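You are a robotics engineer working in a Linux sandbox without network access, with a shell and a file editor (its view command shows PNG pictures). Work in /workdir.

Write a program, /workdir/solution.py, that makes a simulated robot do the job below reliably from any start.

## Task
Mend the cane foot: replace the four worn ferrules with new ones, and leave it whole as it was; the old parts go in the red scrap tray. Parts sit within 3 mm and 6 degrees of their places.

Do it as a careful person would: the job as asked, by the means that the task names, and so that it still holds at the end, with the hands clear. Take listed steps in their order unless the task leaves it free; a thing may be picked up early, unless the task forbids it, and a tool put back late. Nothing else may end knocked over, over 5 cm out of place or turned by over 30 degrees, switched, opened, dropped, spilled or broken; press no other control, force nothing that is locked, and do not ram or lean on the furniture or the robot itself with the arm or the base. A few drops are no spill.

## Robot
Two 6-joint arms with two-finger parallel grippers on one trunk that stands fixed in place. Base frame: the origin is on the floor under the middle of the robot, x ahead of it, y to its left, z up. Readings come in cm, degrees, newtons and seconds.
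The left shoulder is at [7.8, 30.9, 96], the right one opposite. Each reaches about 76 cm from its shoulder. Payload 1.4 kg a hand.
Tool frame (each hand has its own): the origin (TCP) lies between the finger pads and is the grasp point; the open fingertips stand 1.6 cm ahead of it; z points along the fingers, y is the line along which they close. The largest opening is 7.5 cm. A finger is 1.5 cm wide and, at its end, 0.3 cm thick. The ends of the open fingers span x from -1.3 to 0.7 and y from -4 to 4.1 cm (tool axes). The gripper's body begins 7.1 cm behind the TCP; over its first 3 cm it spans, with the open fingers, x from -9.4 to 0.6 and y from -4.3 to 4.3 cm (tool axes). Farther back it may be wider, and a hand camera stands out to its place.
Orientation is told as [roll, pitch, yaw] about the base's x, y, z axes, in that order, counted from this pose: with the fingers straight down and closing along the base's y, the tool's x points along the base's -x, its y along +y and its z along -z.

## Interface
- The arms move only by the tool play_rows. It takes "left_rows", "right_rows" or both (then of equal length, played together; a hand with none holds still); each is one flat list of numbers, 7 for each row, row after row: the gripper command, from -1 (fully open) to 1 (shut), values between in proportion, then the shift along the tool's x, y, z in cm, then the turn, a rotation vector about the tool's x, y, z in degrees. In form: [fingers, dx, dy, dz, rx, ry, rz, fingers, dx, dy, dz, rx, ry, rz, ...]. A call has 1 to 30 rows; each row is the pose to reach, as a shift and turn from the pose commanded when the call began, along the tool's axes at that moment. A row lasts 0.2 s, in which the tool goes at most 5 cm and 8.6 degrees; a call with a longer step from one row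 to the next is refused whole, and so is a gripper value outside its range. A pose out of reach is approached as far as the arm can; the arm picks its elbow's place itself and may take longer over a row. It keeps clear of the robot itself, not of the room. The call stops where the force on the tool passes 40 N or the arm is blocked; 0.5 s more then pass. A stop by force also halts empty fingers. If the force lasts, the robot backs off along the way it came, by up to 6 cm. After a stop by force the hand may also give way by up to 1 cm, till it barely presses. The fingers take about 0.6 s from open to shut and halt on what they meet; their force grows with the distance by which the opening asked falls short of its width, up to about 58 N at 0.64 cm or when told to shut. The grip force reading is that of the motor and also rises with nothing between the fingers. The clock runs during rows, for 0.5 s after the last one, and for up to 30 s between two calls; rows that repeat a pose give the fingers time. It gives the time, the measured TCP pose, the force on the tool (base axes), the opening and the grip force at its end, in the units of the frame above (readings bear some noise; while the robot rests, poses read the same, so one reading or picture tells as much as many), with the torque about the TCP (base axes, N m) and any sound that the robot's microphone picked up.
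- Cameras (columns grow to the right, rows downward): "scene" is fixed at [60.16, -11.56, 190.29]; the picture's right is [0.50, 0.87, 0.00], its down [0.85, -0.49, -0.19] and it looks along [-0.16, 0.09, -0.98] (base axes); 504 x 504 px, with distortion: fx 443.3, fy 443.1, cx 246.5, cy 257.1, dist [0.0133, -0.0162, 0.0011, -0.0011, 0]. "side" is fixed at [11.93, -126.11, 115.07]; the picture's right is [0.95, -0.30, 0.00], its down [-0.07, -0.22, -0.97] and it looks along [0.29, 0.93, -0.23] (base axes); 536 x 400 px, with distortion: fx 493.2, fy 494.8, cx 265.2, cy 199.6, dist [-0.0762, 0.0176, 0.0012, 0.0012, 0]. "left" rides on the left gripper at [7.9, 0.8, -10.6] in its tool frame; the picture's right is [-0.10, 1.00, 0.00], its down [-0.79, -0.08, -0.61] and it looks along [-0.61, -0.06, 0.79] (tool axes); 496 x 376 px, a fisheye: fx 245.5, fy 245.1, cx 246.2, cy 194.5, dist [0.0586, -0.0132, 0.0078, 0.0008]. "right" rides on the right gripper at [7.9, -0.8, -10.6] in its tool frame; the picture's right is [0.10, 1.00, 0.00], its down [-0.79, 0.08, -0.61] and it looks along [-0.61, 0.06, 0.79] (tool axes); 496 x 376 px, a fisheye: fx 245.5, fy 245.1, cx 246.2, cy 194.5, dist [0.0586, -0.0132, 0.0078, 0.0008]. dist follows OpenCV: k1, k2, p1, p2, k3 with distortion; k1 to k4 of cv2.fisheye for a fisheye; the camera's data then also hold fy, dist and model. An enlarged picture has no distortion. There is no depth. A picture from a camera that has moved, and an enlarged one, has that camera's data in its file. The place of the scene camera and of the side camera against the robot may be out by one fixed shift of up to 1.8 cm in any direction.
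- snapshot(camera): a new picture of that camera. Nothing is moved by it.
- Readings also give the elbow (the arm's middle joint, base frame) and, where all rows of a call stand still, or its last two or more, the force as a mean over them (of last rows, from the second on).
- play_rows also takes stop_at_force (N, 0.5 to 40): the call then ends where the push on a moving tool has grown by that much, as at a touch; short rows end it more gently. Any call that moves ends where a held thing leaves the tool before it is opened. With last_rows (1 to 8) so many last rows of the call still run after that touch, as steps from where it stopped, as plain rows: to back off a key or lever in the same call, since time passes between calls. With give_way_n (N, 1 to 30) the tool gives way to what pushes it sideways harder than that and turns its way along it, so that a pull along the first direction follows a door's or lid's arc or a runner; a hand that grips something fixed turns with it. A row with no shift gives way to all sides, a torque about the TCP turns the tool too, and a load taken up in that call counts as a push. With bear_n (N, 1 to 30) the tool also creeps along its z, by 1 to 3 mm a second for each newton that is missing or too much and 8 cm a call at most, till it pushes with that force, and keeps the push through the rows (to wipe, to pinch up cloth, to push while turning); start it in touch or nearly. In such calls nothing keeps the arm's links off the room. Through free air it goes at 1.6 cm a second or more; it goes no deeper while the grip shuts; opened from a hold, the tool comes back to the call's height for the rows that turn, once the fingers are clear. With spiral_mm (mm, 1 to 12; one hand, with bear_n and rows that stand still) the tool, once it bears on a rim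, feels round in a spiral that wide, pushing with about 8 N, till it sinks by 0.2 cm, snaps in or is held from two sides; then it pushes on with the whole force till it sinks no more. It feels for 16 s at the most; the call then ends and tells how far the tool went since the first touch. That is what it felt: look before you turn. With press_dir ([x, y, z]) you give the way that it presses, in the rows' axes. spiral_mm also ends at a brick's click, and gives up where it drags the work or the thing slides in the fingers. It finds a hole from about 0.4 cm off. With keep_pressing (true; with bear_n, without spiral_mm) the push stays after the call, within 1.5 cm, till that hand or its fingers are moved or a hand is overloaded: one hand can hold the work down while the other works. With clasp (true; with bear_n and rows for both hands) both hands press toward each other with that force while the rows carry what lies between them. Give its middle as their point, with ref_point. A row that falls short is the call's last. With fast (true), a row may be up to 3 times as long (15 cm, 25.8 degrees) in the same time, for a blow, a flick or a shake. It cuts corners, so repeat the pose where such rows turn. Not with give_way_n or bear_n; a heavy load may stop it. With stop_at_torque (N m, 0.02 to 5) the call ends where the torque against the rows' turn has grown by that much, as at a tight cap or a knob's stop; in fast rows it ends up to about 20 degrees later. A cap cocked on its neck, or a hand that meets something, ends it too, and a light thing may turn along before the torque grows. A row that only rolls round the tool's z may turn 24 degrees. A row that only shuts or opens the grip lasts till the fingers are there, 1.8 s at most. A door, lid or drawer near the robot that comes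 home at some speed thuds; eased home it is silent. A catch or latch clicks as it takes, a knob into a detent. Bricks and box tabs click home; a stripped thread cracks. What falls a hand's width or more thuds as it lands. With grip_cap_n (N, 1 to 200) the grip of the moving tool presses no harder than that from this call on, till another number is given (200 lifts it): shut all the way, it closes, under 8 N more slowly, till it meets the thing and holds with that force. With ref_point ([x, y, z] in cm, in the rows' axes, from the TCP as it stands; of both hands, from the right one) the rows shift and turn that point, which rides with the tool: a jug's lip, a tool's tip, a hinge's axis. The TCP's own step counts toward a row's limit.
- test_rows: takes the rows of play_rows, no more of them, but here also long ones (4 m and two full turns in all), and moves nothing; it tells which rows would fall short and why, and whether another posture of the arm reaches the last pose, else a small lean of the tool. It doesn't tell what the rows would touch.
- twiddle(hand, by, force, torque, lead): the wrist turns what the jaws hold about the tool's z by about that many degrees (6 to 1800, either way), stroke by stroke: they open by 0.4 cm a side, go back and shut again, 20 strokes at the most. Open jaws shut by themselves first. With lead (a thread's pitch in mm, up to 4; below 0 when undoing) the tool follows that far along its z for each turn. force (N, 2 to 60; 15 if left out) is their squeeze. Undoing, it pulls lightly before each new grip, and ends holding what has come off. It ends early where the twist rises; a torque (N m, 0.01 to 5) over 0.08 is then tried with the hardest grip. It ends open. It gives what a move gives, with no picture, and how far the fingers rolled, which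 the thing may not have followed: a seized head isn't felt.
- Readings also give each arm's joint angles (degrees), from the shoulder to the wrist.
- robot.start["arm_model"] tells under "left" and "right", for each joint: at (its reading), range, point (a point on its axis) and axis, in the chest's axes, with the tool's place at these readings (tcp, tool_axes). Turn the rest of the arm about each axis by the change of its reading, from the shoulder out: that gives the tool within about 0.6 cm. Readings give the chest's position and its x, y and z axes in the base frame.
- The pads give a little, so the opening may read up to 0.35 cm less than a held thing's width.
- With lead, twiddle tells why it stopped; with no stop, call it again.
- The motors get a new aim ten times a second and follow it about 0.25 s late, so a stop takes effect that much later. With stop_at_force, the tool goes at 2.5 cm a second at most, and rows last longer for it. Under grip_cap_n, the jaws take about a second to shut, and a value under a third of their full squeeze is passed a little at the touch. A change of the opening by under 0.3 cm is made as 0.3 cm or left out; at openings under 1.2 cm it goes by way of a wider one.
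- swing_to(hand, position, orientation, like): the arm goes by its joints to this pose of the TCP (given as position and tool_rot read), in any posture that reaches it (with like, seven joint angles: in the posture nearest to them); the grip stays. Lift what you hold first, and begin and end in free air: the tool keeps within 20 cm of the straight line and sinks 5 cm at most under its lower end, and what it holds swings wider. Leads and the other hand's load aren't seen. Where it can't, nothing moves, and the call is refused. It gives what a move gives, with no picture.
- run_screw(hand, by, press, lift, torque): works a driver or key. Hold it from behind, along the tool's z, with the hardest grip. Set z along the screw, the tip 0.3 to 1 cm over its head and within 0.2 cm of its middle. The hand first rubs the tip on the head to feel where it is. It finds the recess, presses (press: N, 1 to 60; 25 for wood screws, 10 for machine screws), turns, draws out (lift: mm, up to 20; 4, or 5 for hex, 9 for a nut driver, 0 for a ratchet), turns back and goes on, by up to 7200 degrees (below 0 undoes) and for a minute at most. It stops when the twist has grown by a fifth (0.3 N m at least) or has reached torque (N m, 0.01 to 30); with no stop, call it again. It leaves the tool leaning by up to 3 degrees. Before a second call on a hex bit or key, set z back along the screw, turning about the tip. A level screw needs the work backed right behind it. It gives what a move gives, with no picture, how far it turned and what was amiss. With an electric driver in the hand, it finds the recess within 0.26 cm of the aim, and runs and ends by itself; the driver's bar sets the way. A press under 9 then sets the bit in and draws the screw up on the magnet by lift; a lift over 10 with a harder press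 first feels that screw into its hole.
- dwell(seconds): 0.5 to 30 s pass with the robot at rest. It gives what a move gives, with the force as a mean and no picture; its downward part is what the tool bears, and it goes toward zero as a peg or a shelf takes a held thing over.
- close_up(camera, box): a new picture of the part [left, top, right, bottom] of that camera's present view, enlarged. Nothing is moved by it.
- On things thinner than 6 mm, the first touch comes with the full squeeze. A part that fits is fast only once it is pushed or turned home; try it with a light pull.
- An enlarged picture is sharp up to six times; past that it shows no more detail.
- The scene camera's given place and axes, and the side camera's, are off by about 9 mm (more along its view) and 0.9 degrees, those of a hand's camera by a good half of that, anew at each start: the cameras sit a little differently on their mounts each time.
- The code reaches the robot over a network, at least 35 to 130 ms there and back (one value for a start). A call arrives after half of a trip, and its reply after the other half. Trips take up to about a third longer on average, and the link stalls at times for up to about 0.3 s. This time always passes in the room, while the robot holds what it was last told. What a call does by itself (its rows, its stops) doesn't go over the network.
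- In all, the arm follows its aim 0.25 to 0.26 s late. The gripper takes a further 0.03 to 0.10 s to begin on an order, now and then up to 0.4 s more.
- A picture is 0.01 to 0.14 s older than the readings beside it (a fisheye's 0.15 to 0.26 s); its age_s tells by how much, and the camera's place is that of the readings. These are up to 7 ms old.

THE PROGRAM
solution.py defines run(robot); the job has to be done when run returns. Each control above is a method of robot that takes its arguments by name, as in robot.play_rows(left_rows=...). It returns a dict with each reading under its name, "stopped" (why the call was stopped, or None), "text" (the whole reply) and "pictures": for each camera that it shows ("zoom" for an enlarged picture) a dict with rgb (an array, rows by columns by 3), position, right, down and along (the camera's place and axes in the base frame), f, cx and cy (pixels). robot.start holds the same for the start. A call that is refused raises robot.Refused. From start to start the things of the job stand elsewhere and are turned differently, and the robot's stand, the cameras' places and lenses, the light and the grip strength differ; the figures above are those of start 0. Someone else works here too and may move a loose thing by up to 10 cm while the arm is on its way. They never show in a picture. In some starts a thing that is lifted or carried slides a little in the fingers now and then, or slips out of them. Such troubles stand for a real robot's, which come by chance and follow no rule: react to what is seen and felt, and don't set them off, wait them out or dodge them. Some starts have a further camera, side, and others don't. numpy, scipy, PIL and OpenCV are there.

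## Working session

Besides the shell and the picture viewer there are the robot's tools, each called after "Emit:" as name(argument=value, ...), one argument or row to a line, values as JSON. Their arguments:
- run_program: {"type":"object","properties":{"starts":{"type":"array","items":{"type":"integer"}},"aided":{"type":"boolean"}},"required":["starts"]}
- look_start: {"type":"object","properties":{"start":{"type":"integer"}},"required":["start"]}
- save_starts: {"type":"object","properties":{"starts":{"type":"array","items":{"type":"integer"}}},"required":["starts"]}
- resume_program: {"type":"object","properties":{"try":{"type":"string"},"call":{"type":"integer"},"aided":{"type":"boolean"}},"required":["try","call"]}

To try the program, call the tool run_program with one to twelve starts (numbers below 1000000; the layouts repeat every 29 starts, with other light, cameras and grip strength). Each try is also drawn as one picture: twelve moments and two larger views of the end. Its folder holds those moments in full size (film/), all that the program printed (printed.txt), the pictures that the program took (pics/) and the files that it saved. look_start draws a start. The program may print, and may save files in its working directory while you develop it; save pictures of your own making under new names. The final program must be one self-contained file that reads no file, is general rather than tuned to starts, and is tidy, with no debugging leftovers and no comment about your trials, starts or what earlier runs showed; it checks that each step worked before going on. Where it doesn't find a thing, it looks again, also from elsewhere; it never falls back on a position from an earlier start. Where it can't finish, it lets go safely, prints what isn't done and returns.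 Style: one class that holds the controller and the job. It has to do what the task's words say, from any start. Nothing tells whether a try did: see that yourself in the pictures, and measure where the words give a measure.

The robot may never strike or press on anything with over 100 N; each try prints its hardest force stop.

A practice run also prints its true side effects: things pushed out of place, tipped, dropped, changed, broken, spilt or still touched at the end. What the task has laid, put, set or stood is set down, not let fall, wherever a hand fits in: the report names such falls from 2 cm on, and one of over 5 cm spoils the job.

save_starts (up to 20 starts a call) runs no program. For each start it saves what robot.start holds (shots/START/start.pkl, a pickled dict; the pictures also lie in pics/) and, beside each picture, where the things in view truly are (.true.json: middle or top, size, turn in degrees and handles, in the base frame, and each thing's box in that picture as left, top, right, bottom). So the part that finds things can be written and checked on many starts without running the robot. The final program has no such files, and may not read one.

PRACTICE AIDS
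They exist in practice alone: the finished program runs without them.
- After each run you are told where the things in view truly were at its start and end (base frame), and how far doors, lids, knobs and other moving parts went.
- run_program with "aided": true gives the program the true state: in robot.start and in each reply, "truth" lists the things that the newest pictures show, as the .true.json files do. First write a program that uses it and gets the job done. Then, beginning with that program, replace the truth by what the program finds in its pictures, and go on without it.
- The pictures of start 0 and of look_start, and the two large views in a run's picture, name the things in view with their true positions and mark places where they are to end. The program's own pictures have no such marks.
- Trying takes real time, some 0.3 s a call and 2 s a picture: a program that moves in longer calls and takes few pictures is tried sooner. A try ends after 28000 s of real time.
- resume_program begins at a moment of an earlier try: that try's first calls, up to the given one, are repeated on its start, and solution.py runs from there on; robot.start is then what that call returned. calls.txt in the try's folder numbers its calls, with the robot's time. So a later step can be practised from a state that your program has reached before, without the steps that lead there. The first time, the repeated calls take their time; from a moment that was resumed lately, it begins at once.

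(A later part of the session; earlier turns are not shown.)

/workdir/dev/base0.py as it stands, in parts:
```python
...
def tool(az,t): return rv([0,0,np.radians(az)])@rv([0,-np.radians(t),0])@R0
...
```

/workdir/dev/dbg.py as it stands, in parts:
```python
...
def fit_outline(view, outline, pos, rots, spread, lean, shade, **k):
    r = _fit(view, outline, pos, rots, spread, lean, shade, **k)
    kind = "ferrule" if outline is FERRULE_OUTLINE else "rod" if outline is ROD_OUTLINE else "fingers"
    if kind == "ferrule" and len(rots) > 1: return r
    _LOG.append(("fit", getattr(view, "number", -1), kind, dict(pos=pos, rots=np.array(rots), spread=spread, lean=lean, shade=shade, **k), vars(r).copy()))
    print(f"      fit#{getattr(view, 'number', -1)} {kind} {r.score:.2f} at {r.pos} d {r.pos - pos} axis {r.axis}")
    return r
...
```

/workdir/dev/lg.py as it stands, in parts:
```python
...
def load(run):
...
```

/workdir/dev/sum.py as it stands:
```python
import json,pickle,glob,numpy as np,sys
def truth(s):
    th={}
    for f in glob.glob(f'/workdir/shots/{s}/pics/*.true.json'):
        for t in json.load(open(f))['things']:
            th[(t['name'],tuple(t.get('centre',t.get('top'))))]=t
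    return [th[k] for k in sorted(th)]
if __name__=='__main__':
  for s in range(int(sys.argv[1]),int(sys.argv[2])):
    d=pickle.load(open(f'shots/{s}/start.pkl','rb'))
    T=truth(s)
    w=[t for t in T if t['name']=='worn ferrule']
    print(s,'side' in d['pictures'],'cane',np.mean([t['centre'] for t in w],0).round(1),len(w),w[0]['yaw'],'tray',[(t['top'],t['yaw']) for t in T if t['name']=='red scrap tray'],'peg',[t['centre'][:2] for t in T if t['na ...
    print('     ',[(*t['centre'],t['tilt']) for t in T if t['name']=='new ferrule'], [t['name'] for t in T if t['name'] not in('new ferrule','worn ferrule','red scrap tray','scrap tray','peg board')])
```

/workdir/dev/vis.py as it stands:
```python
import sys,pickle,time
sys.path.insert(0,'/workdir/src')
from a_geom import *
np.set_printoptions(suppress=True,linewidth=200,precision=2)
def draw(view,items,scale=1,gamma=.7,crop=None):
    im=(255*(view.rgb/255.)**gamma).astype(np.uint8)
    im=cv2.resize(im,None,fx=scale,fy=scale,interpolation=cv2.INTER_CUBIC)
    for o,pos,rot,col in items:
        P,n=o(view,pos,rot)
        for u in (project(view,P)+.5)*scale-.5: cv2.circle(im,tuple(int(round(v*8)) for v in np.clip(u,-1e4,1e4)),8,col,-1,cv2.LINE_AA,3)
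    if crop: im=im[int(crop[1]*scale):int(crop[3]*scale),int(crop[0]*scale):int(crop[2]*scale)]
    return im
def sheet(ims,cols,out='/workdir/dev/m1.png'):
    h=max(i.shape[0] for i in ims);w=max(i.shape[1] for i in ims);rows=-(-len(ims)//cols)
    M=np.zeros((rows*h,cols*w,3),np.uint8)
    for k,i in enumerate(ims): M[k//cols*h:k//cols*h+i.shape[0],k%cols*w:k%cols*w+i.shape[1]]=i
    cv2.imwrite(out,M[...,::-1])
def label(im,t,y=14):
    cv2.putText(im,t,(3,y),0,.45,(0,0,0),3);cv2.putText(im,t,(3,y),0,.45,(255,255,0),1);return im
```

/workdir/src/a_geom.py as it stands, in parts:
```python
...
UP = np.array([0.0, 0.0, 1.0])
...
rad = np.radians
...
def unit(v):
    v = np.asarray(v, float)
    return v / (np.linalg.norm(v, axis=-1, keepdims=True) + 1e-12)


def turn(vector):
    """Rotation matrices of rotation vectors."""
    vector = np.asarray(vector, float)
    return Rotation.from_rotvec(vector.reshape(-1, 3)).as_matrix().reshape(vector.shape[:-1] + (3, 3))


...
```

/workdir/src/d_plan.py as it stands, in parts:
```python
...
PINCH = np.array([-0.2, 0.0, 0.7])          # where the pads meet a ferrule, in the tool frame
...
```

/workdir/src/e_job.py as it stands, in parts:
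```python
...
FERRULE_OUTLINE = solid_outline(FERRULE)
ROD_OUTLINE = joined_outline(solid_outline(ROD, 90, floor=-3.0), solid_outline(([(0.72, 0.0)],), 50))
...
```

```bash
cd /workdir/dev && cat > s4.py <<'EOF'
from lg import *
from sum import truth
np.set_printoptions(suppress=True,linewidth=220,precision=2)
for run in sys.argv[1:]:
    V,F,P=load(run)
    print(run)
    for f in F:
        if f.kind!='rod' or f.args['spread']<.5: continue
        v=V[f.n];h=[h for h in F if h.n==f.n and h.kind=='ferrule'][0]
        r=[p for p in P if p[1]<f.n][-1][5];w=r[v.camera+'_gripper_width']
        new=[t for t in (v.truth or []) if t['name']=='new ferrule' and t['centre'][2]>84.6]
        R=v.tool[1];y=R[:,1];k=np.interp(w,[2.75,2.94,3.08],[.91,.94,1]);S=np.eye(3)-(1-k)*np.outer(y,y)
        s='%d w %.2f tilt %2.0f tt %s'%(f.n,w,np.degrees(np.arcsin(-R[2,0])),new and new[0]['tilt'])
        a=h.args;pin=v.tool[0]+R@PINCH
        for pv in(0,-15,15,-30,30):
            sw=turn(y*rad(pv))
            g=fit_outline(v,FERRULE_OUTLINE,pin+sw@(a['pos']-pin),[S@sw@a['rots'][0]],[.35,.2,.35],rad([1,5,1]),'black',frame=R)
            d=np.degrees(np.cross(a['rots'][0][:,2],unit(g.axis))@R)
            s+=' | %.2f %3.0f'%(g.score,d[1])
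            if pv==0: s+=' (%2.0f) '%(np.degrees(unit(g.axis)@y))+str((g.pos-a['pos'])@R)
        print(s)
EOF
python s4.py 010_start1 010_start9 010_start12 010_start16 2>&1 | cut -c1-220
cat > s5.py <<'EOF'
from lg import *
np.set_printoptions(suppress=True,linewidth=220,precision=2)
V,F,P=load('010_start0')
for f in F:
    if f.n in(10,21,32,45,64,75,115,125):
        g=fit_outline(V[f.n],ROD_OUTLINE,f.args['pos']+.8*UP,[np.eye(3)],.8,rad([2.5,2.5,.01]),'other',tries=5)
        b=fit_outline(V[f.n],FERRULE_OUTLINE,f.args['pos'],[np.eye(3)],.6,rad([2.5,2.5,.01]),'black')
        print(f.n,'%.2f'%f.score,'rod %.2f'%g.score,g.pos-f.args['pos'],'black %.2f'%b.score,b.pos-f.args['pos'])
EOF
python s5.py; grep -h -A3 "^press_home" ../runs/010_start16/printed.txt | grep fit#
```

```text
010_start1
79 w 2.94 tilt 45 tt 6 | 0.91   0 (-2) [ 0.27  0.1  -0.06] | 0.91   0 | 0.90   1 | 0.91  -0 | 0.59  26
102 w 2.94 tilt 65 tt 5 | 0.91  -1 ( 2) [-0.17  0.01  0.19] | 0.92  -2 | 0.91   3 | 0.79 -14 | 0.89   7
121 w 2.94 tilt 65 tt 4 | 0.91  -0 ( 1) [-0.19  0.04 -0.03] | 0.91  -2 | 0.90   2 | 0.90  -3 | 0.90   8
145 w 2.75 tilt 65 tt 5 | 0.91  -4 ( 1) [-0.2   0.04  0.22] | 0.91  -5 | 0.90   8 | 0.91  -5 | 0.90   9
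203 w 2.94 tilt 45 tt 5 | 0.90   0 (-2) [0.06 0.09 0.05] | 0.91   0 | 0.90   0 | 0.91  -0 | 0.74  12
227 w 3.14 tilt 65 tt 18 | 0.25 -12 ( 0) [-0.01 -0.28 -0.16] | 0.36 -17 | 0.27  19 | 0.47 -39 | 0.30  36
010_start9
79 w 2.92 tilt 59 tt 2 | 0.95  -2 ( 1) [-0.67  0.01  0.17] | 0.95  -2 | 0.88  11 | 0.95  -4 | 0.83  14
124 w 2.96 tilt 65 tt 6 | 0.92  -1 (-2) [-0.49  0.07  0.23] | 0.93  -2 | 0.91   4 | 0.93  -5 | 0.92   6
160 w 2.92 tilt 65 tt 3 | 0.93  -2 ( 2) [-0.02 -0.01  0.22] | 0.93  -2 | 0.90   7 | 0.73 -23 | 0.89   9
182 w 2.96 tilt 65 tt 3 | 0.93  -2 ( 2) [-0.01 -0.01  0.32] | 0.93  -3 | 0.88   6 | 0.81 -18 | 0.89   7
204 w 2.92 tilt 64 tt 4 | 0.94  -1 ( 0) [-0.33  0.03 -0.01] | 0.94  -2 | 0.91   4 | 0.94  -3 | 0.92   5
235 w 2.96 tilt 65 tt 5 | 0.92  -3 (-0) [-0.1   0.04  0.12] | 0.92  -3 | 0.88   7 | 0.92  -4 | 0.87   7
261 w 2.92 tilt 65 tt 4 | 0.93  -1 ( 1) [-0.39  0.02  0.13] | 0.94  -3 | 0.91   4 | 0.93  -4 | 0.91   7
295 w 2.75 tilt 65 tt 5 | 0.89  -1 (-0) [-0.33  0.05  0.34] | 0.92  -5 | 0.84   5 | 0.92  -6 | 0.87   6
335 w 2.96 tilt 65 tt 5 | 0.88  -0 (-1) [ 0.35  0.06 -0.18] | 0.90  -2 | 0.86   8 | 0.81 -18 | 0.85   9
010_start12
81 w 2.95 tilt 65 tt 5 | 0.94  -2 (-1) [ 0.19  0.11 -0.07] | 0.94  -3 | 0.90   8 | 0.76 -24 | 0.89   9
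108 w 2.92 tilt 65 tt 6 | 0.91  -1 (-0) [0.44 0.1  0.2 ] | 0.92  -2 | 0.86   9 | 0.79 -20 | 0.86  10
146 w 2.96 tilt 65 tt 5 | 0.90  -3 ( 0) [0.3  0.11 0.27] | 0.89  -5 | 0.89  -1 | 0.81 -22 | 0.86  10
182 w 2.92 tilt 65 tt 5 | 0.92  -2 ( 1) [0.3  0.09 0.24] | 0.92  -3 | 0.88   9 | 0.82 -21 | 0.88   9
224 w 2.95 tilt 65 tt 7 | 0.92  -2 (-2) [0.35 0.12 0.3 ] | 0.83 -16 | 0.87   9 | 0.79 -19 | 0.87   9
258 w 2.92 tilt 65 tt 4 | 0.93  -2 ( 0) [0.16 0.08 0.39] | 0.93  -3 | 0.89   8 | 0.82 -21 | 0.89   8
289 w 2.96 tilt 65 tt 5 | 0.90  -2 ( 0) [0.3  0.11 0.17] | 0.90  -5 | 0.86  10 | 0.80 -21 | 0.86  10
314 w 2.92 tilt 65 tt 6 | 0.91  -1 (-1) [0.48 0.11 0.2 ] | 0.91  -2 | 0.86   9 | 0.78 -21 | 0.87  10
010_start16
84 w 2.94 tilt 46 tt 3 | 0.79   2 ( 0) [ 0.02  0.02 -0.12] | 0.79   2 | 0.79   3 | 0.81  -2 | 0.46  30
141 w 2.94 tilt 45 tt 3 | 0.88  -0 (-3) [ 0.41  0.09 -0.02] | 0.89  -1 | 0.87  -0 | 0.57 -20 | 0.50  27
185 w 3.02 tilt 44 tt 5 | 0.79   5 (-3) [0.01 0.13 0.25] | 0.84  -2 | 0.72   2 | 0.46 -26 | 0.52  40
260 w 2.94 tilt 54 tt 5 | 0.79   2 ( 0) [ 0.24  0.03 -0.28] | 0.77   2 | 0.78   3 | 0.72  -9 | 0.58  26
10 0.80 rod 0.33 [1.67 0.98 1.33] black 0.48 [-0.38  0.03 -0.01]
21 0.87 rod 0.38 [-0.26 -2.39 -0.52] black 0.65 [-0.46 -0.34 -0.02]
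32 0.79 rod 0.22 [-0.2   0.05  1.98] black 0.64 [-0.25  0.1  -0.  ]
45 0.75 rod 0.22 [ 0.33 -0.48  1.91] black 0.64 [-0.31 -0.22 -0.16]
64 0.37 rod 0.62 [-0.14  0.16  0.61] black 0.09 [-0.3   1.4   0.38]
75 0.34 rod 0.63 [-0.2   0.18  0.66] black 0.09 [-0.4   1.43  0.49]
115 0.30 rod 0.61 [-0.26  0.17  0.66] black 0.09 [-0.42  1.48  0.58]
125 0.30 rod 0.61 [-0.22  0.17  0.64] black 0.12 [ 0.36  2.1  -0.43]
      fit#98 ferrule 0.68 at [ 42.63 -26.25  84.59] d [-0.23  0.09 -0.18] axis [-0.01 -0.01  1.  ]
      fit#157 ferrule 0.92 at [42.51 -9.07 84.62] d [-0.12 -0.07 -0.29] axis [-0.   -0.02  1.  ]
      fit#274 ferrule 0.79 at [ 54.87 -26.25  84.57] d [ 0.19  0.07 -0.4 ] axis [-0. -0.  1.]
```

```bash
cd /workdir && cat dev/mock.py
```

```text
import sys,pickle,time,importlib.util,os,io,contextlib
os.environ['OMP_NUM_THREADS']=os.environ['OPENBLAS_NUM_THREADS']='1'
sys.path.insert(0,'/workdir/src');sys.path.insert(0,'/workdir/dev')
from e_job import *
from sum import truth
cv2.setNumThreads(1)
ANG=np.linspace(0,2*np.pi,32,endpoint=False)
def ringpts(rings): return np.concatenate([r*heading(ANG)+s*UP for r,s in rings])
def boxpts(c,h,R=np.eye(3)): return np.asarray(c)+np.c_[tuple(grid(*[[-x,x] for x in h]))]@R.T
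class Mock:
    mock=1
    class Refused(Exception): pass
    def __init__(s,n,seed=0,trouble=0):
        s.rng=g=np.random.default_rng(n*100+seed);s.trouble=trouble
        d=pickle.load(open(f'/workdir/shots/{n%29}/start.pkl','rb'));T=truth(n%29);s.d=d;s.t=0;s.notes=[]
        W=[t for t in T if t['name']=='worn ferrule'];s.legs=np.array([t['centre'] for t in W],float);s.cane=s.legs.mean(0)*[1,1,0]+74*UP;s.cyaw=rad(W[0]['yaw']+90)
        s.f=[Record(pos=p.copy(),axis=UP.copy(),worn=True,leg=k,fast=True,by=None) for k,p in enumerate(s.legs)]
        for t in T:
            if t['name']=='new ferrule': s.f.append(Record(pos=np.array(t['centre'],float),axis=ferrule_axis(g.uniform(0,6.3),rad(t['tilt'])),worn=False,leg=None,fast=False,by=None))
        t=[t for t in T if t['name']=='red scrap tray'][0];s.tray=np.r_[t['top'][:2],74.];s.tyaw=rad(t['yaw']+90)
        B=[t for t in T if t['name']=='peg board'];s.board=np.r_[B[0]['centre'][:2] if B else (60.5,33),74.];s.byaw=rad(B[0]['yaw']) if B else 0.
        s.arm={}
        for h in HANDS:
            a=arm_geometry(d,h);a.q=inverse(a,*read_pose(d,h))[0];a.cmd=read_pose(d,h);a.w=7.49;a.held=None;a.F=np.zeros(3)
            a.fr=FRICTION*g.uniform(.7,1.4,6);a.sag=rad(.25)*g.normal(size=6);a.off=rad([.3,.5,.5,1,1,1.5])*g.normal(size=6)
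            v=view_of(d['pictures'][h]);p,R=a.cmd;a.mount=((v.pos-p)@R,R.T@v.rot);a.tm=(a.mount[0]+.3*g.normal(size=3),turn(rad(.4)*g.normal(size=3))@a.mount[1]);s.arm[h]=a
        v=view_of(d['pictures']['scene']);s.sc=(v.pos+g.normal(size=3)*1.1,turn(rad(.5)*g.normal(size=3))@v.rot)
        s.start={**d,'pictures':{c:s.pic(c) for c in('scene','left','right')}};s.mingap=(9,)
    def true(s,a,q=None): return forward(a,(a.q if q is None else q)+a.off)
    def pic(s,c,box=None):
        P=dict(s.d['pictures'][c]);v=view_of(P)
        if c=='scene': v.pos,v.rot=s.sc
        else:
            a=s.arm[c];p,R=forward(a,a.q);G=R@a.mount[1];P.update(position=p+R@a.mount[0],right=G[:,0],down=G[:,1],along=G[:,2])
            p,R=s.true(a);v.pos,v.rot=p+R@a.tm[0],R@a.tm[1]
        H,W=v.rgb.shape[:2]
        if box is not None:
            z=Record(**vars(v));z.pos=np.zeros(3);z.rot=np.eye(3);xy=on_level(z,np.array([box[:2],box[2:]],float),1.)[:,:2]
            f=W/np.abs(xy[1]-xy[0]).max();cc=W/2-f*xy.mean(0);v.f=np.array([f,f]);v.c=cc;v.model=None;H=W
            P.update(f=f,cx=cc[0],cy=cc[1]);[P.pop(k,0) for k in('fy','dist','model')]
        S=2;im=np.zeros((H*S,W*S,3),np.uint8);im[:]=(85,52,28)
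        def hull(pts,col):
            pts=np.asarray(pts,float);l=(pts-v.pos)@v.rot;pts=pts[l[:,2]>.25*np.linalg.norm(l,axis=1)]
            if len(pts)>2: cv2.fillConvexPoly(im,cv2.convexHull((((project(v,pts)+.5)*S-.5)*8).clip(-2e5,2e5).astype(np.int32)),col,cv2.LINE_8,3)
        R=turn(s.cyaw*UP);o=s.cane+R@[-10.5,23,0] if abs(s.cyaw)<.1 else s.cane+R@[-10.5,23,0]
        if abs(s.cyaw)<.1: o[1]=-18 if s.cane[1]<-40 else -1
        for x in np.arange(2.5,60,5):
            for y in np.arange(-57.5,60,5): hull(boxpts(o+R@[x,y,0],[2.55,2.55,0],R),(215,155,92))
        c0=o+R@[41,10,0];hull(boxpts(c0,[8,20,0],R),(230,215,195))
        for x in(-5,-2,1,4):
            for y in range(-17,18,3): hull(c0+R@[x,y,0]+ringpts([(.5,0)]),(50,45,40))
        Rb=turn(s.byaw*UP);hull(boxpts(s.board,[6.5,6.5,0],Rb),(140,95,50));hull(boxpts(s.board+1.2*UP,[6.25,6.25,0],Rb),(190,130,72))
        Rt=turn(s.tyaw*UP);hull(boxpts(s.tray+1.75*UP,[10,7.5,1.75],Rt),(205,72,52))
        items=[(s.board+Rb@p+2*UP,s.board+Rb@p+ringpts([(.65,1.2),(.65,2.6)]),(140,95,50)) for p in PEG_PLACES]
        hull(boxpts(s.cane+1.9*UP,[3.7,5.2,1.9],R),(70,62,58))
        for L in s.legs:
            e=np.r_[L[:2],79.6];F=frame_along(unit(e-s.cane-4.6*UP));hull(np.vstack([q+ringpts([(.8,0)])@F.T for q in(e,s.cane+4.6*UP)]),(110,62,28))
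        for k,L in enumerate(s.legs):
            far=L+unit(L-v.pos)*.5
            items+=[(far,L+ringpts([(.8,-4.8),(.8,.8)]),(95,52,24)),(L+unit(L-v.pos)*.49,L+ringpts([(.72,.8)]),(175,110,55))]
        for f in s.f:
            F=frame_along(f.axis);col=(150,135,120) if f.worn else (45,42,42)
            items+=[(f.pos,f.pos+ringpts(r)@F.T,col) for r in FERRULE]
            if f.worn and (v.pos-f.pos)@f.axis>2: items+=[(f.pos,f.pos+ringpts([(r,2)])@F.T,c_) for r,c_ in((1.45,(185,168,150)),(.95,(135,120,105)),(.42,(235,220,200)))]
        for h,a in s.arm.items():
            p,R=s.true(a);fg=np.vstack([FINGER_EDGE,[[.7,0,-3.8]]])+[0,a.w/2,0]
            if h==c: items+=[(p+(.6*R[:,2] if a.held else -3*R[:,2])-R[:,0],p+(fg*[1,k,1])@R.T,(30,26,24)) for k in(1,-1)]+[(v.pos,p+boxpts([-4.4,0,-7],[5,5.5,3])@R.T,(30,26,24))]
            elif c=='scene':
                cs,rs=arm_balls(a,a.q+a.off,a.w);items+=[(x,x+ringpts([(r*.8,0)]),(70,68,66)) for x,r in zip(cs,rs)]
        for _,pts,col in sorted(items,key=lambda i:-np.linalg.norm(i[0]-v.pos)): hull(pts,col)
        im=cv2.GaussianBlur(cv2.resize(im,(W,H),interpolation=cv2.INTER_AREA),(0,0),.6)
        P['rgb']=np.clip(im+s.rng.normal(size=im.shape)*2,0,255).astype(np.uint8)
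        if os.environ.get('PICS'): s.npic=getattr(s,'npic',0)+1;cv2.imwrite(f'/tmp/mock_{s.npic:03d}.png',P['rgb'][...,::-1])
        return P
    def snapshot(s,camera): return {'pictures':{camera:s.pic(camera)}}
    def close_up(s,camera,box): return {'pictures':{'zoom':s.pic(camera,box)}}
    def drop(s,f,scatter=0):
        f.by=None
        if f.leg is not None:
            f.pos=np.r_[s.legs[f.leg][:2],84.4 if f.fast else min(f.pos[2],84.9)];f.axis=UP.copy();return
        z=f.pos[2]-resting_height(f.axis)-74
        if z>2 or z<-.8: s.notes.append(f'fall {z:.1f}')
        f.pos=f.pos+np.r_[s.rng.normal(size=2)*scatter,0]
        if abs(f.axis[2])<.8 or scatter: f.axis=ferrule_axis(np.arctan2(f.axis[1],f.axis[0])+s.rng.normal()*(.05+scatter),rad(82))
        else: f.axis=UP*np.sign(f.axis[2])
        if scatter:
            f.pos[0]=max(f.pos[0],41) if abs(s.cyaw)<.1 else f.pos[0]
            while np.linalg.norm((f.pos-s.cane)[:2])<14: f.pos[:2]+=unit((f.pos-s.cane)[:2]+[2,0])
        f.pos[2]=74+resting_height(f.axis)
    def play_rows(s,grip_cap_n=None,**k):
        (h,rows),=k.items();h=h[:-5];a=s.arm[h];rows=np.array(rows).reshape(-1,7);p0,R0=a.cmd;stopped=None;assert len(rows)<=30
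        st=np.diff(np.vstack([np.zeros(7),rows]),axis=0);Rr=turn(rad(np.vstack([np.zeros(3),rows[:,4:]])))
        if np.linalg.norm(st[:,1:4],axis=1).max()>5 or np.degrees(np.linalg.norm(turn_vector(Rr[1:]@Rr[:-1].transpose(0,2,1)),axis=1)).max()>8.6: raise s.Refused('row too long')
        for r in rows:
            s.t+=.2;a.cmd=(p0+R0@r[1:4],R0@turn(rad(r[4:])));qc,m=inverse(a,*a.cmd)
            if m<-rad(2.5): s.notes.append(f'limit {np.degrees(m):.0f}')
            free=getattr(a,'free',a.q);want=qc-a.sag;new=np.clip(free,want-a.fr,want+a.fr);new=new+(np.abs(new-free)>1e-4)*rad(.1)*s.rng.normal(size=6);a.free=new;a.q=new;a.F=np.zeros(3)
            p,R=s.true(a);f=a.held
            if f:
                pos,ax=p+R@f.rel[0],R@f.rel[1];fix=np.zeros(3)
                if f.leg is None:
                    for i,L in enumerate(s.legs):
                        m_=pos-2*ax;e=np.linalg.norm((m_-L)[:2])
                        if e<1.8 and m_[2]<85.2:
                            if e<.2 and f.pos[2]-2>84.9-.6 and not f.worn: f.leg=i
                            elif not f.worn: fix[2]=85.2-m_[2];s.notes.append(f'rim {e:.2f}')
                if f.leg is not None:
                    L=s.legs[f.leg];dz=pos[2]-84.4
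                    fz=dz/(100*(forward(a,a.q+.01*strain(a,a.q,UP))[0]-forward(a,a.q)[0])[2])
                    if f.fast and fz>15: f.fast=False
                    if fz<-22 and not f.fast: f.fast=True;s.heard='heard: snap'
                    z=84.4 if f.fast else max(pos[2],84.9)
                    if z>87.2: f.leg=None
                    else: fix=np.r_[L[:2],z]-pos
                if fix.any(): a.q=inverse(a,p+fix,R)[0]-a.off;a.F=fix*10
                f.pos,f.axis=pos+fix,ax
                if s.trouble and f.leg is None and s.rng.random()<.006: s.notes.append('SLIP');s.drop(f,3);a.held=None;a.w=0.;stopped='the thing left the tool';break
            w=(1-r[0])*3.75
            if a.held:
                if w>a.w+.3: s.drop(a.held);a.held=None;a.w=w
            else:
                if w<a.w:
                    for f in s.f:
                        l=(f.pos-p)@R;ax=f.axis@R;end=abs(ax[1])>.7;wd=3.85 if end else 3.04
                        along=np.clip(-(l-PINCH)@ax,-1.6,1.6);c=l+(0 if end else along*ax)-PINCH
                        if w<wd and abs(c[1])<1.5 and np.hypot(c[0],c[2])<1.3:
                            s.notes.append(f'g{c.round(1).tolist()}s{along:.1f}') if np.abs(c).max()>.7 else 0
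                            ax=np.array([0,np.sign(ax[1]),0.]) if end else unit(ax*[1,0,1]);f.rel=(l*[1,0,1],ax);f.by=h;a.held=f;w=wd;break
                a.w=w
            if s.trouble and not getattr(s,'moved',0):
                for f in s.f:
                    if not f.worn and f.leg is None and not f.by and np.linalg.norm(f.pos-p)<14 and s.rng.random()<.2: s.moved=1;s.drop(f,4);s.notes.append('MOVED');break
            blocks=[block(s.cane+2*UP,[4,5.5,2],turn(s.cyaw*UP))]+[bar(L-4*UP,L+(1 if any(f.leg==i for f in s.f) else 0)*UP,1.5 if any(f.leg==i for f in s.f) else .8) for i,L in enumerate(s.legs)]
            cs,rs=arm_balls(a,a.q+a.off,a.w);rs=rs-.06*np.maximum(np.linalg.norm(cs-p,axis=1)-2,0).clip(0,15)
            far=np.linalg.norm(cs-p,axis=1)>4.5
            gp=min([((distance_to(b,cs)-rs)[far].min(),'cane') for b in blocks]+[((cs[:,2]-rs).min()-74,'table')])
            s.mingap=min(s.mingap,(round(float(gp[0]),2),gp[1],round(s.t)))
        s.t+=.6;out={'stopped':stopped,'t':s.t,'text':s.__dict__.pop('heard','')}
        for h,a in s.arm.items():
            p,R=forward(a,a.q);out.update({h+'_position':p.round(2).tolist(),h+'_tool_rot':Rotation.from_matrix(R@FINGERS_DOWN).as_euler('xyz',degrees=True).round(1).tolist(),h+'_gripper_width':round(a.w,2),h+'_force':a.F.round(1).tolist()})
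        return out
if __name__=='__main__':
    trouble=int(os.environ.get('TROUBLE',0));seed=int(os.environ.get('SEED',0))
    for n in map(int,sys.argv[1:]):
        sp=importlib.util.spec_from_file_location('sol','/workdir/solution.py');m=importlib.util.module_from_spec(sp);sp.loader.exec_module(m)
        r=Mock(n,seed,trouble);t0=time.time();buf=io.StringIO()
        with contextlib.redirect_stdout(buf): m.run(r)
        txt=buf.getvalue();open(f'/tmp/mock_{n}.txt','w').write(txt)
        Rt=turn(r.tyaw*UP)
        print(n,'fitted',sum(f.fast and not f.worn for f in r.f),'scrap',sum(f.worn and (np.abs((f.pos-r.tray)@Rt)[:2]<TRAY_HALF-1.5).all() for f in r.f),'t %.0f'%r.t,'wall %.0f'%(time.time()-t0),'relays',txt.count('lay_down'),'gap',r.mingap,r.notes[:9],[l[9:] for l in txt.split('\n') if l.startswith('Trouble')][:4],txt.strip().split('\n')[-2] if 'Traceback' not in txt else txt[-600:],flush=True)
```

```bash
cd /workdir/dev && cat > s6.py <<'EOF'
from lg import *
np.set_printoptions(suppress=True,linewidth=220,precision=2)
V,F,P=load('010_start16')
for n in(84,86,90,92,94,141,149,151,153,185,187,189,192,195,197,260,266,268,270):
    if n not in V: continue
    hs=[h for h in F if h.n==n and h.kind=='ferrule']
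    if not hs: continue
    v=V[n];h=max(hs,key=lambda h:h.score);r=[p for p in P if p[1]<n][-1][5];w=r[v.camera+'_gripper_width']
    R=v.tool[1];y=R[:,1];k=np.interp(w,[2.75,2.94,3.08],[.91,.94,1]);S=np.eye(3)-(1-k)*np.outer(y,y)
    g=fit_outline(v,FERRULE_OUTLINE,h.pos,[S@h.rot],[.5,.2,.5],rad([1,5,1]),'black',frame=R)
    p=(g.pos-v.tool[0])@R;a=unit(g.axis)@R;d=PINCH-p;al=d@a
    print(n,w,'%.2f'%g.score,p,a,'along %.2f'%al,'perp',d-al*a)
EOF
python s6.py; cd .. && python dev/lg.py 4 380 010_start16 185 187 189 192 195 197 86 90;  sed -n '/^put_on #183/,/^recover/p' runs/010_start16/printed.txt | grep -v "fit#" | cut -c1-190 | head -30
```

```text
84 2.94 0.79 [0.81 0.02 1.57] [-0.73  0.01 -0.68] along 1.33 perp [-0.03 -0.03  0.04]
86 3.06 0.87 [0.81 0.03 1.56] [-0.73  0.01 -0.68] along 1.33 perp [-0.04 -0.04  0.04]
90 3.08 0.80 [0.8  0.03 1.6 ] [-0.73  0.01 -0.68] along 1.35 perp [-0.01 -0.04  0.01]
92 3.08 0.82 [0.74 0.04 1.65] [-0.68  0.   -0.73] along 1.34 perp [-0.03 -0.04  0.03]
94 3.08 0.77 [0.76 0.04 1.62] [-0.7  -0.   -0.71] along 1.33 perp [-0.02 -0.04  0.02]
141 2.94 0.88 [1.21 0.09 1.67] [-0.7  -0.05 -0.71] along 1.68 perp [-0.23  0.    0.23]
149 3.1 0.83 [1.18 0.1  1.73] [-0.72 -0.06 -0.7 ] along 1.71 perp [-0.16 -0.    0.16]
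151 3.1 0.85 [1.16 0.1  1.76] [-0.7  -0.06 -0.72] along 1.71 perp [-0.17 -0.    0.16]
153 3.1 0.86 [1.16 0.1  1.75] [-0.69 -0.06 -0.72] along 1.70 perp [-0.18 -0.    0.17]
185 3.02 0.84 [0.85 0.12 1.7 ] [-0.69 -0.07 -0.72] along 1.45 perp [-0.05 -0.02  0.05]
187 3.04 0.76 [0.79 0.12 1.9 ] [-0.72 -0.07 -0.69] along 1.55 perp [ 0.12 -0.01 -0.13]
189 2.68 0.78 [2.06 0.22 2.26] [-0.77 -0.12 -0.62] along 2.74 perp [-0.14  0.1   0.16]
192 2.66 0.64 [2.12 0.24 2.18] [-0.79 -0.14 -0.6 ] along 2.75 perp [-0.15  0.14  0.17]
195 2.66 0.63 [2.11 0.24 2.21] [-0.79 -0.14 -0.6 ] along 2.76 perp [-0.14  0.14  0.15]
197 2.66 0.64 [2.13 0.23 2.12] [-0.78 -0.14 -0.62] along 2.72 perp [-0.22  0.14  0.25]
260 2.94 0.77 [1.18 0.03 1.24] [-0.84 -0.   -0.54] along 1.46 perp [-0.16 -0.03  0.25]
266 3.1 0.76 [1.18 0.04 1.26] [-0.84 -0.   -0.54] along 1.47 perp [-0.14 -0.04  0.23]
268 3.12 0.77 [1.16 0.04 1.29] [-0.81 -0.   -0.58] along 1.45 perp [-0.18 -0.04  0.25]
270 3.1 0.70 [1.17 0.05 1.28] [-0.82 -0.01 -0.57] along 1.45 perp [-0.18 -0.04  0.25]
put_on #183 t328 [ 54.85 -26.19  84.51]
    184 t335 r at [ 54.42 -26.55  92.37] t 44 az 23 miss [ 0.33  0.02 -0.16] F [8.0, 0.8, -0.3] w 3.02
    186 t337 r at [ 54.75 -26.34  89.84] t 41 az 23 miss [ 0.25  0.16 -0.12] F [-0.3, 0.9, 2.6] w 3.04
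    188 t340 r at [ 54.34 -26.4   90.57] t 48 az 23 miss [0.4  0.5  0.74] F [-2.1, 2.1, 4.5] w 2.68
    190 t342 r at [ 54.75 -26.63  92.07] t 48 az 23 miss [ 0.41 -0.23  0.57] F [-0.5, 1.5, -4.6] w 2.68 touch
    191 t345 r at [ 53.36 -27.14  90.6 ] t 49 az 22 miss [-0.08 -0.11 -0.44] F [-0.8, 1.3, 4.2] w 2.66
    193 t347 r at [ 53.87 -27.22  92.74] t 50 az 22 miss [ 0.51 -0.08  0.9 ] F [-0.5, 1.7, -4.2] w 2.66 touch
    194 t349 r at [ 53.14 -27.17  91.14] t 49 az 22 miss [-0.23 -0.17 -0.29] F [0.4, -0.3, 3.5] w 2.66
    196 t352 r at [ 52.89 -27.16  91.08] t 54 az 21 miss [-0.1  -0.06 -0.3 ] F [-0.1, -0.1, 3.5] w 2.66
      STOP 198 stopped in row 4 (right hand): the held thing left the tool; the commanded pose is now the measured one []
    198 t355 r at [ 53.17 -27.19  89.71] t 55 az 21 miss [ 0.28 -0.03 -0.07] F [-1.7, 0.4, 1.5] w 1.35 touch
Trouble: a ferrule has slipped out of the right hand
recover #198 t355
```

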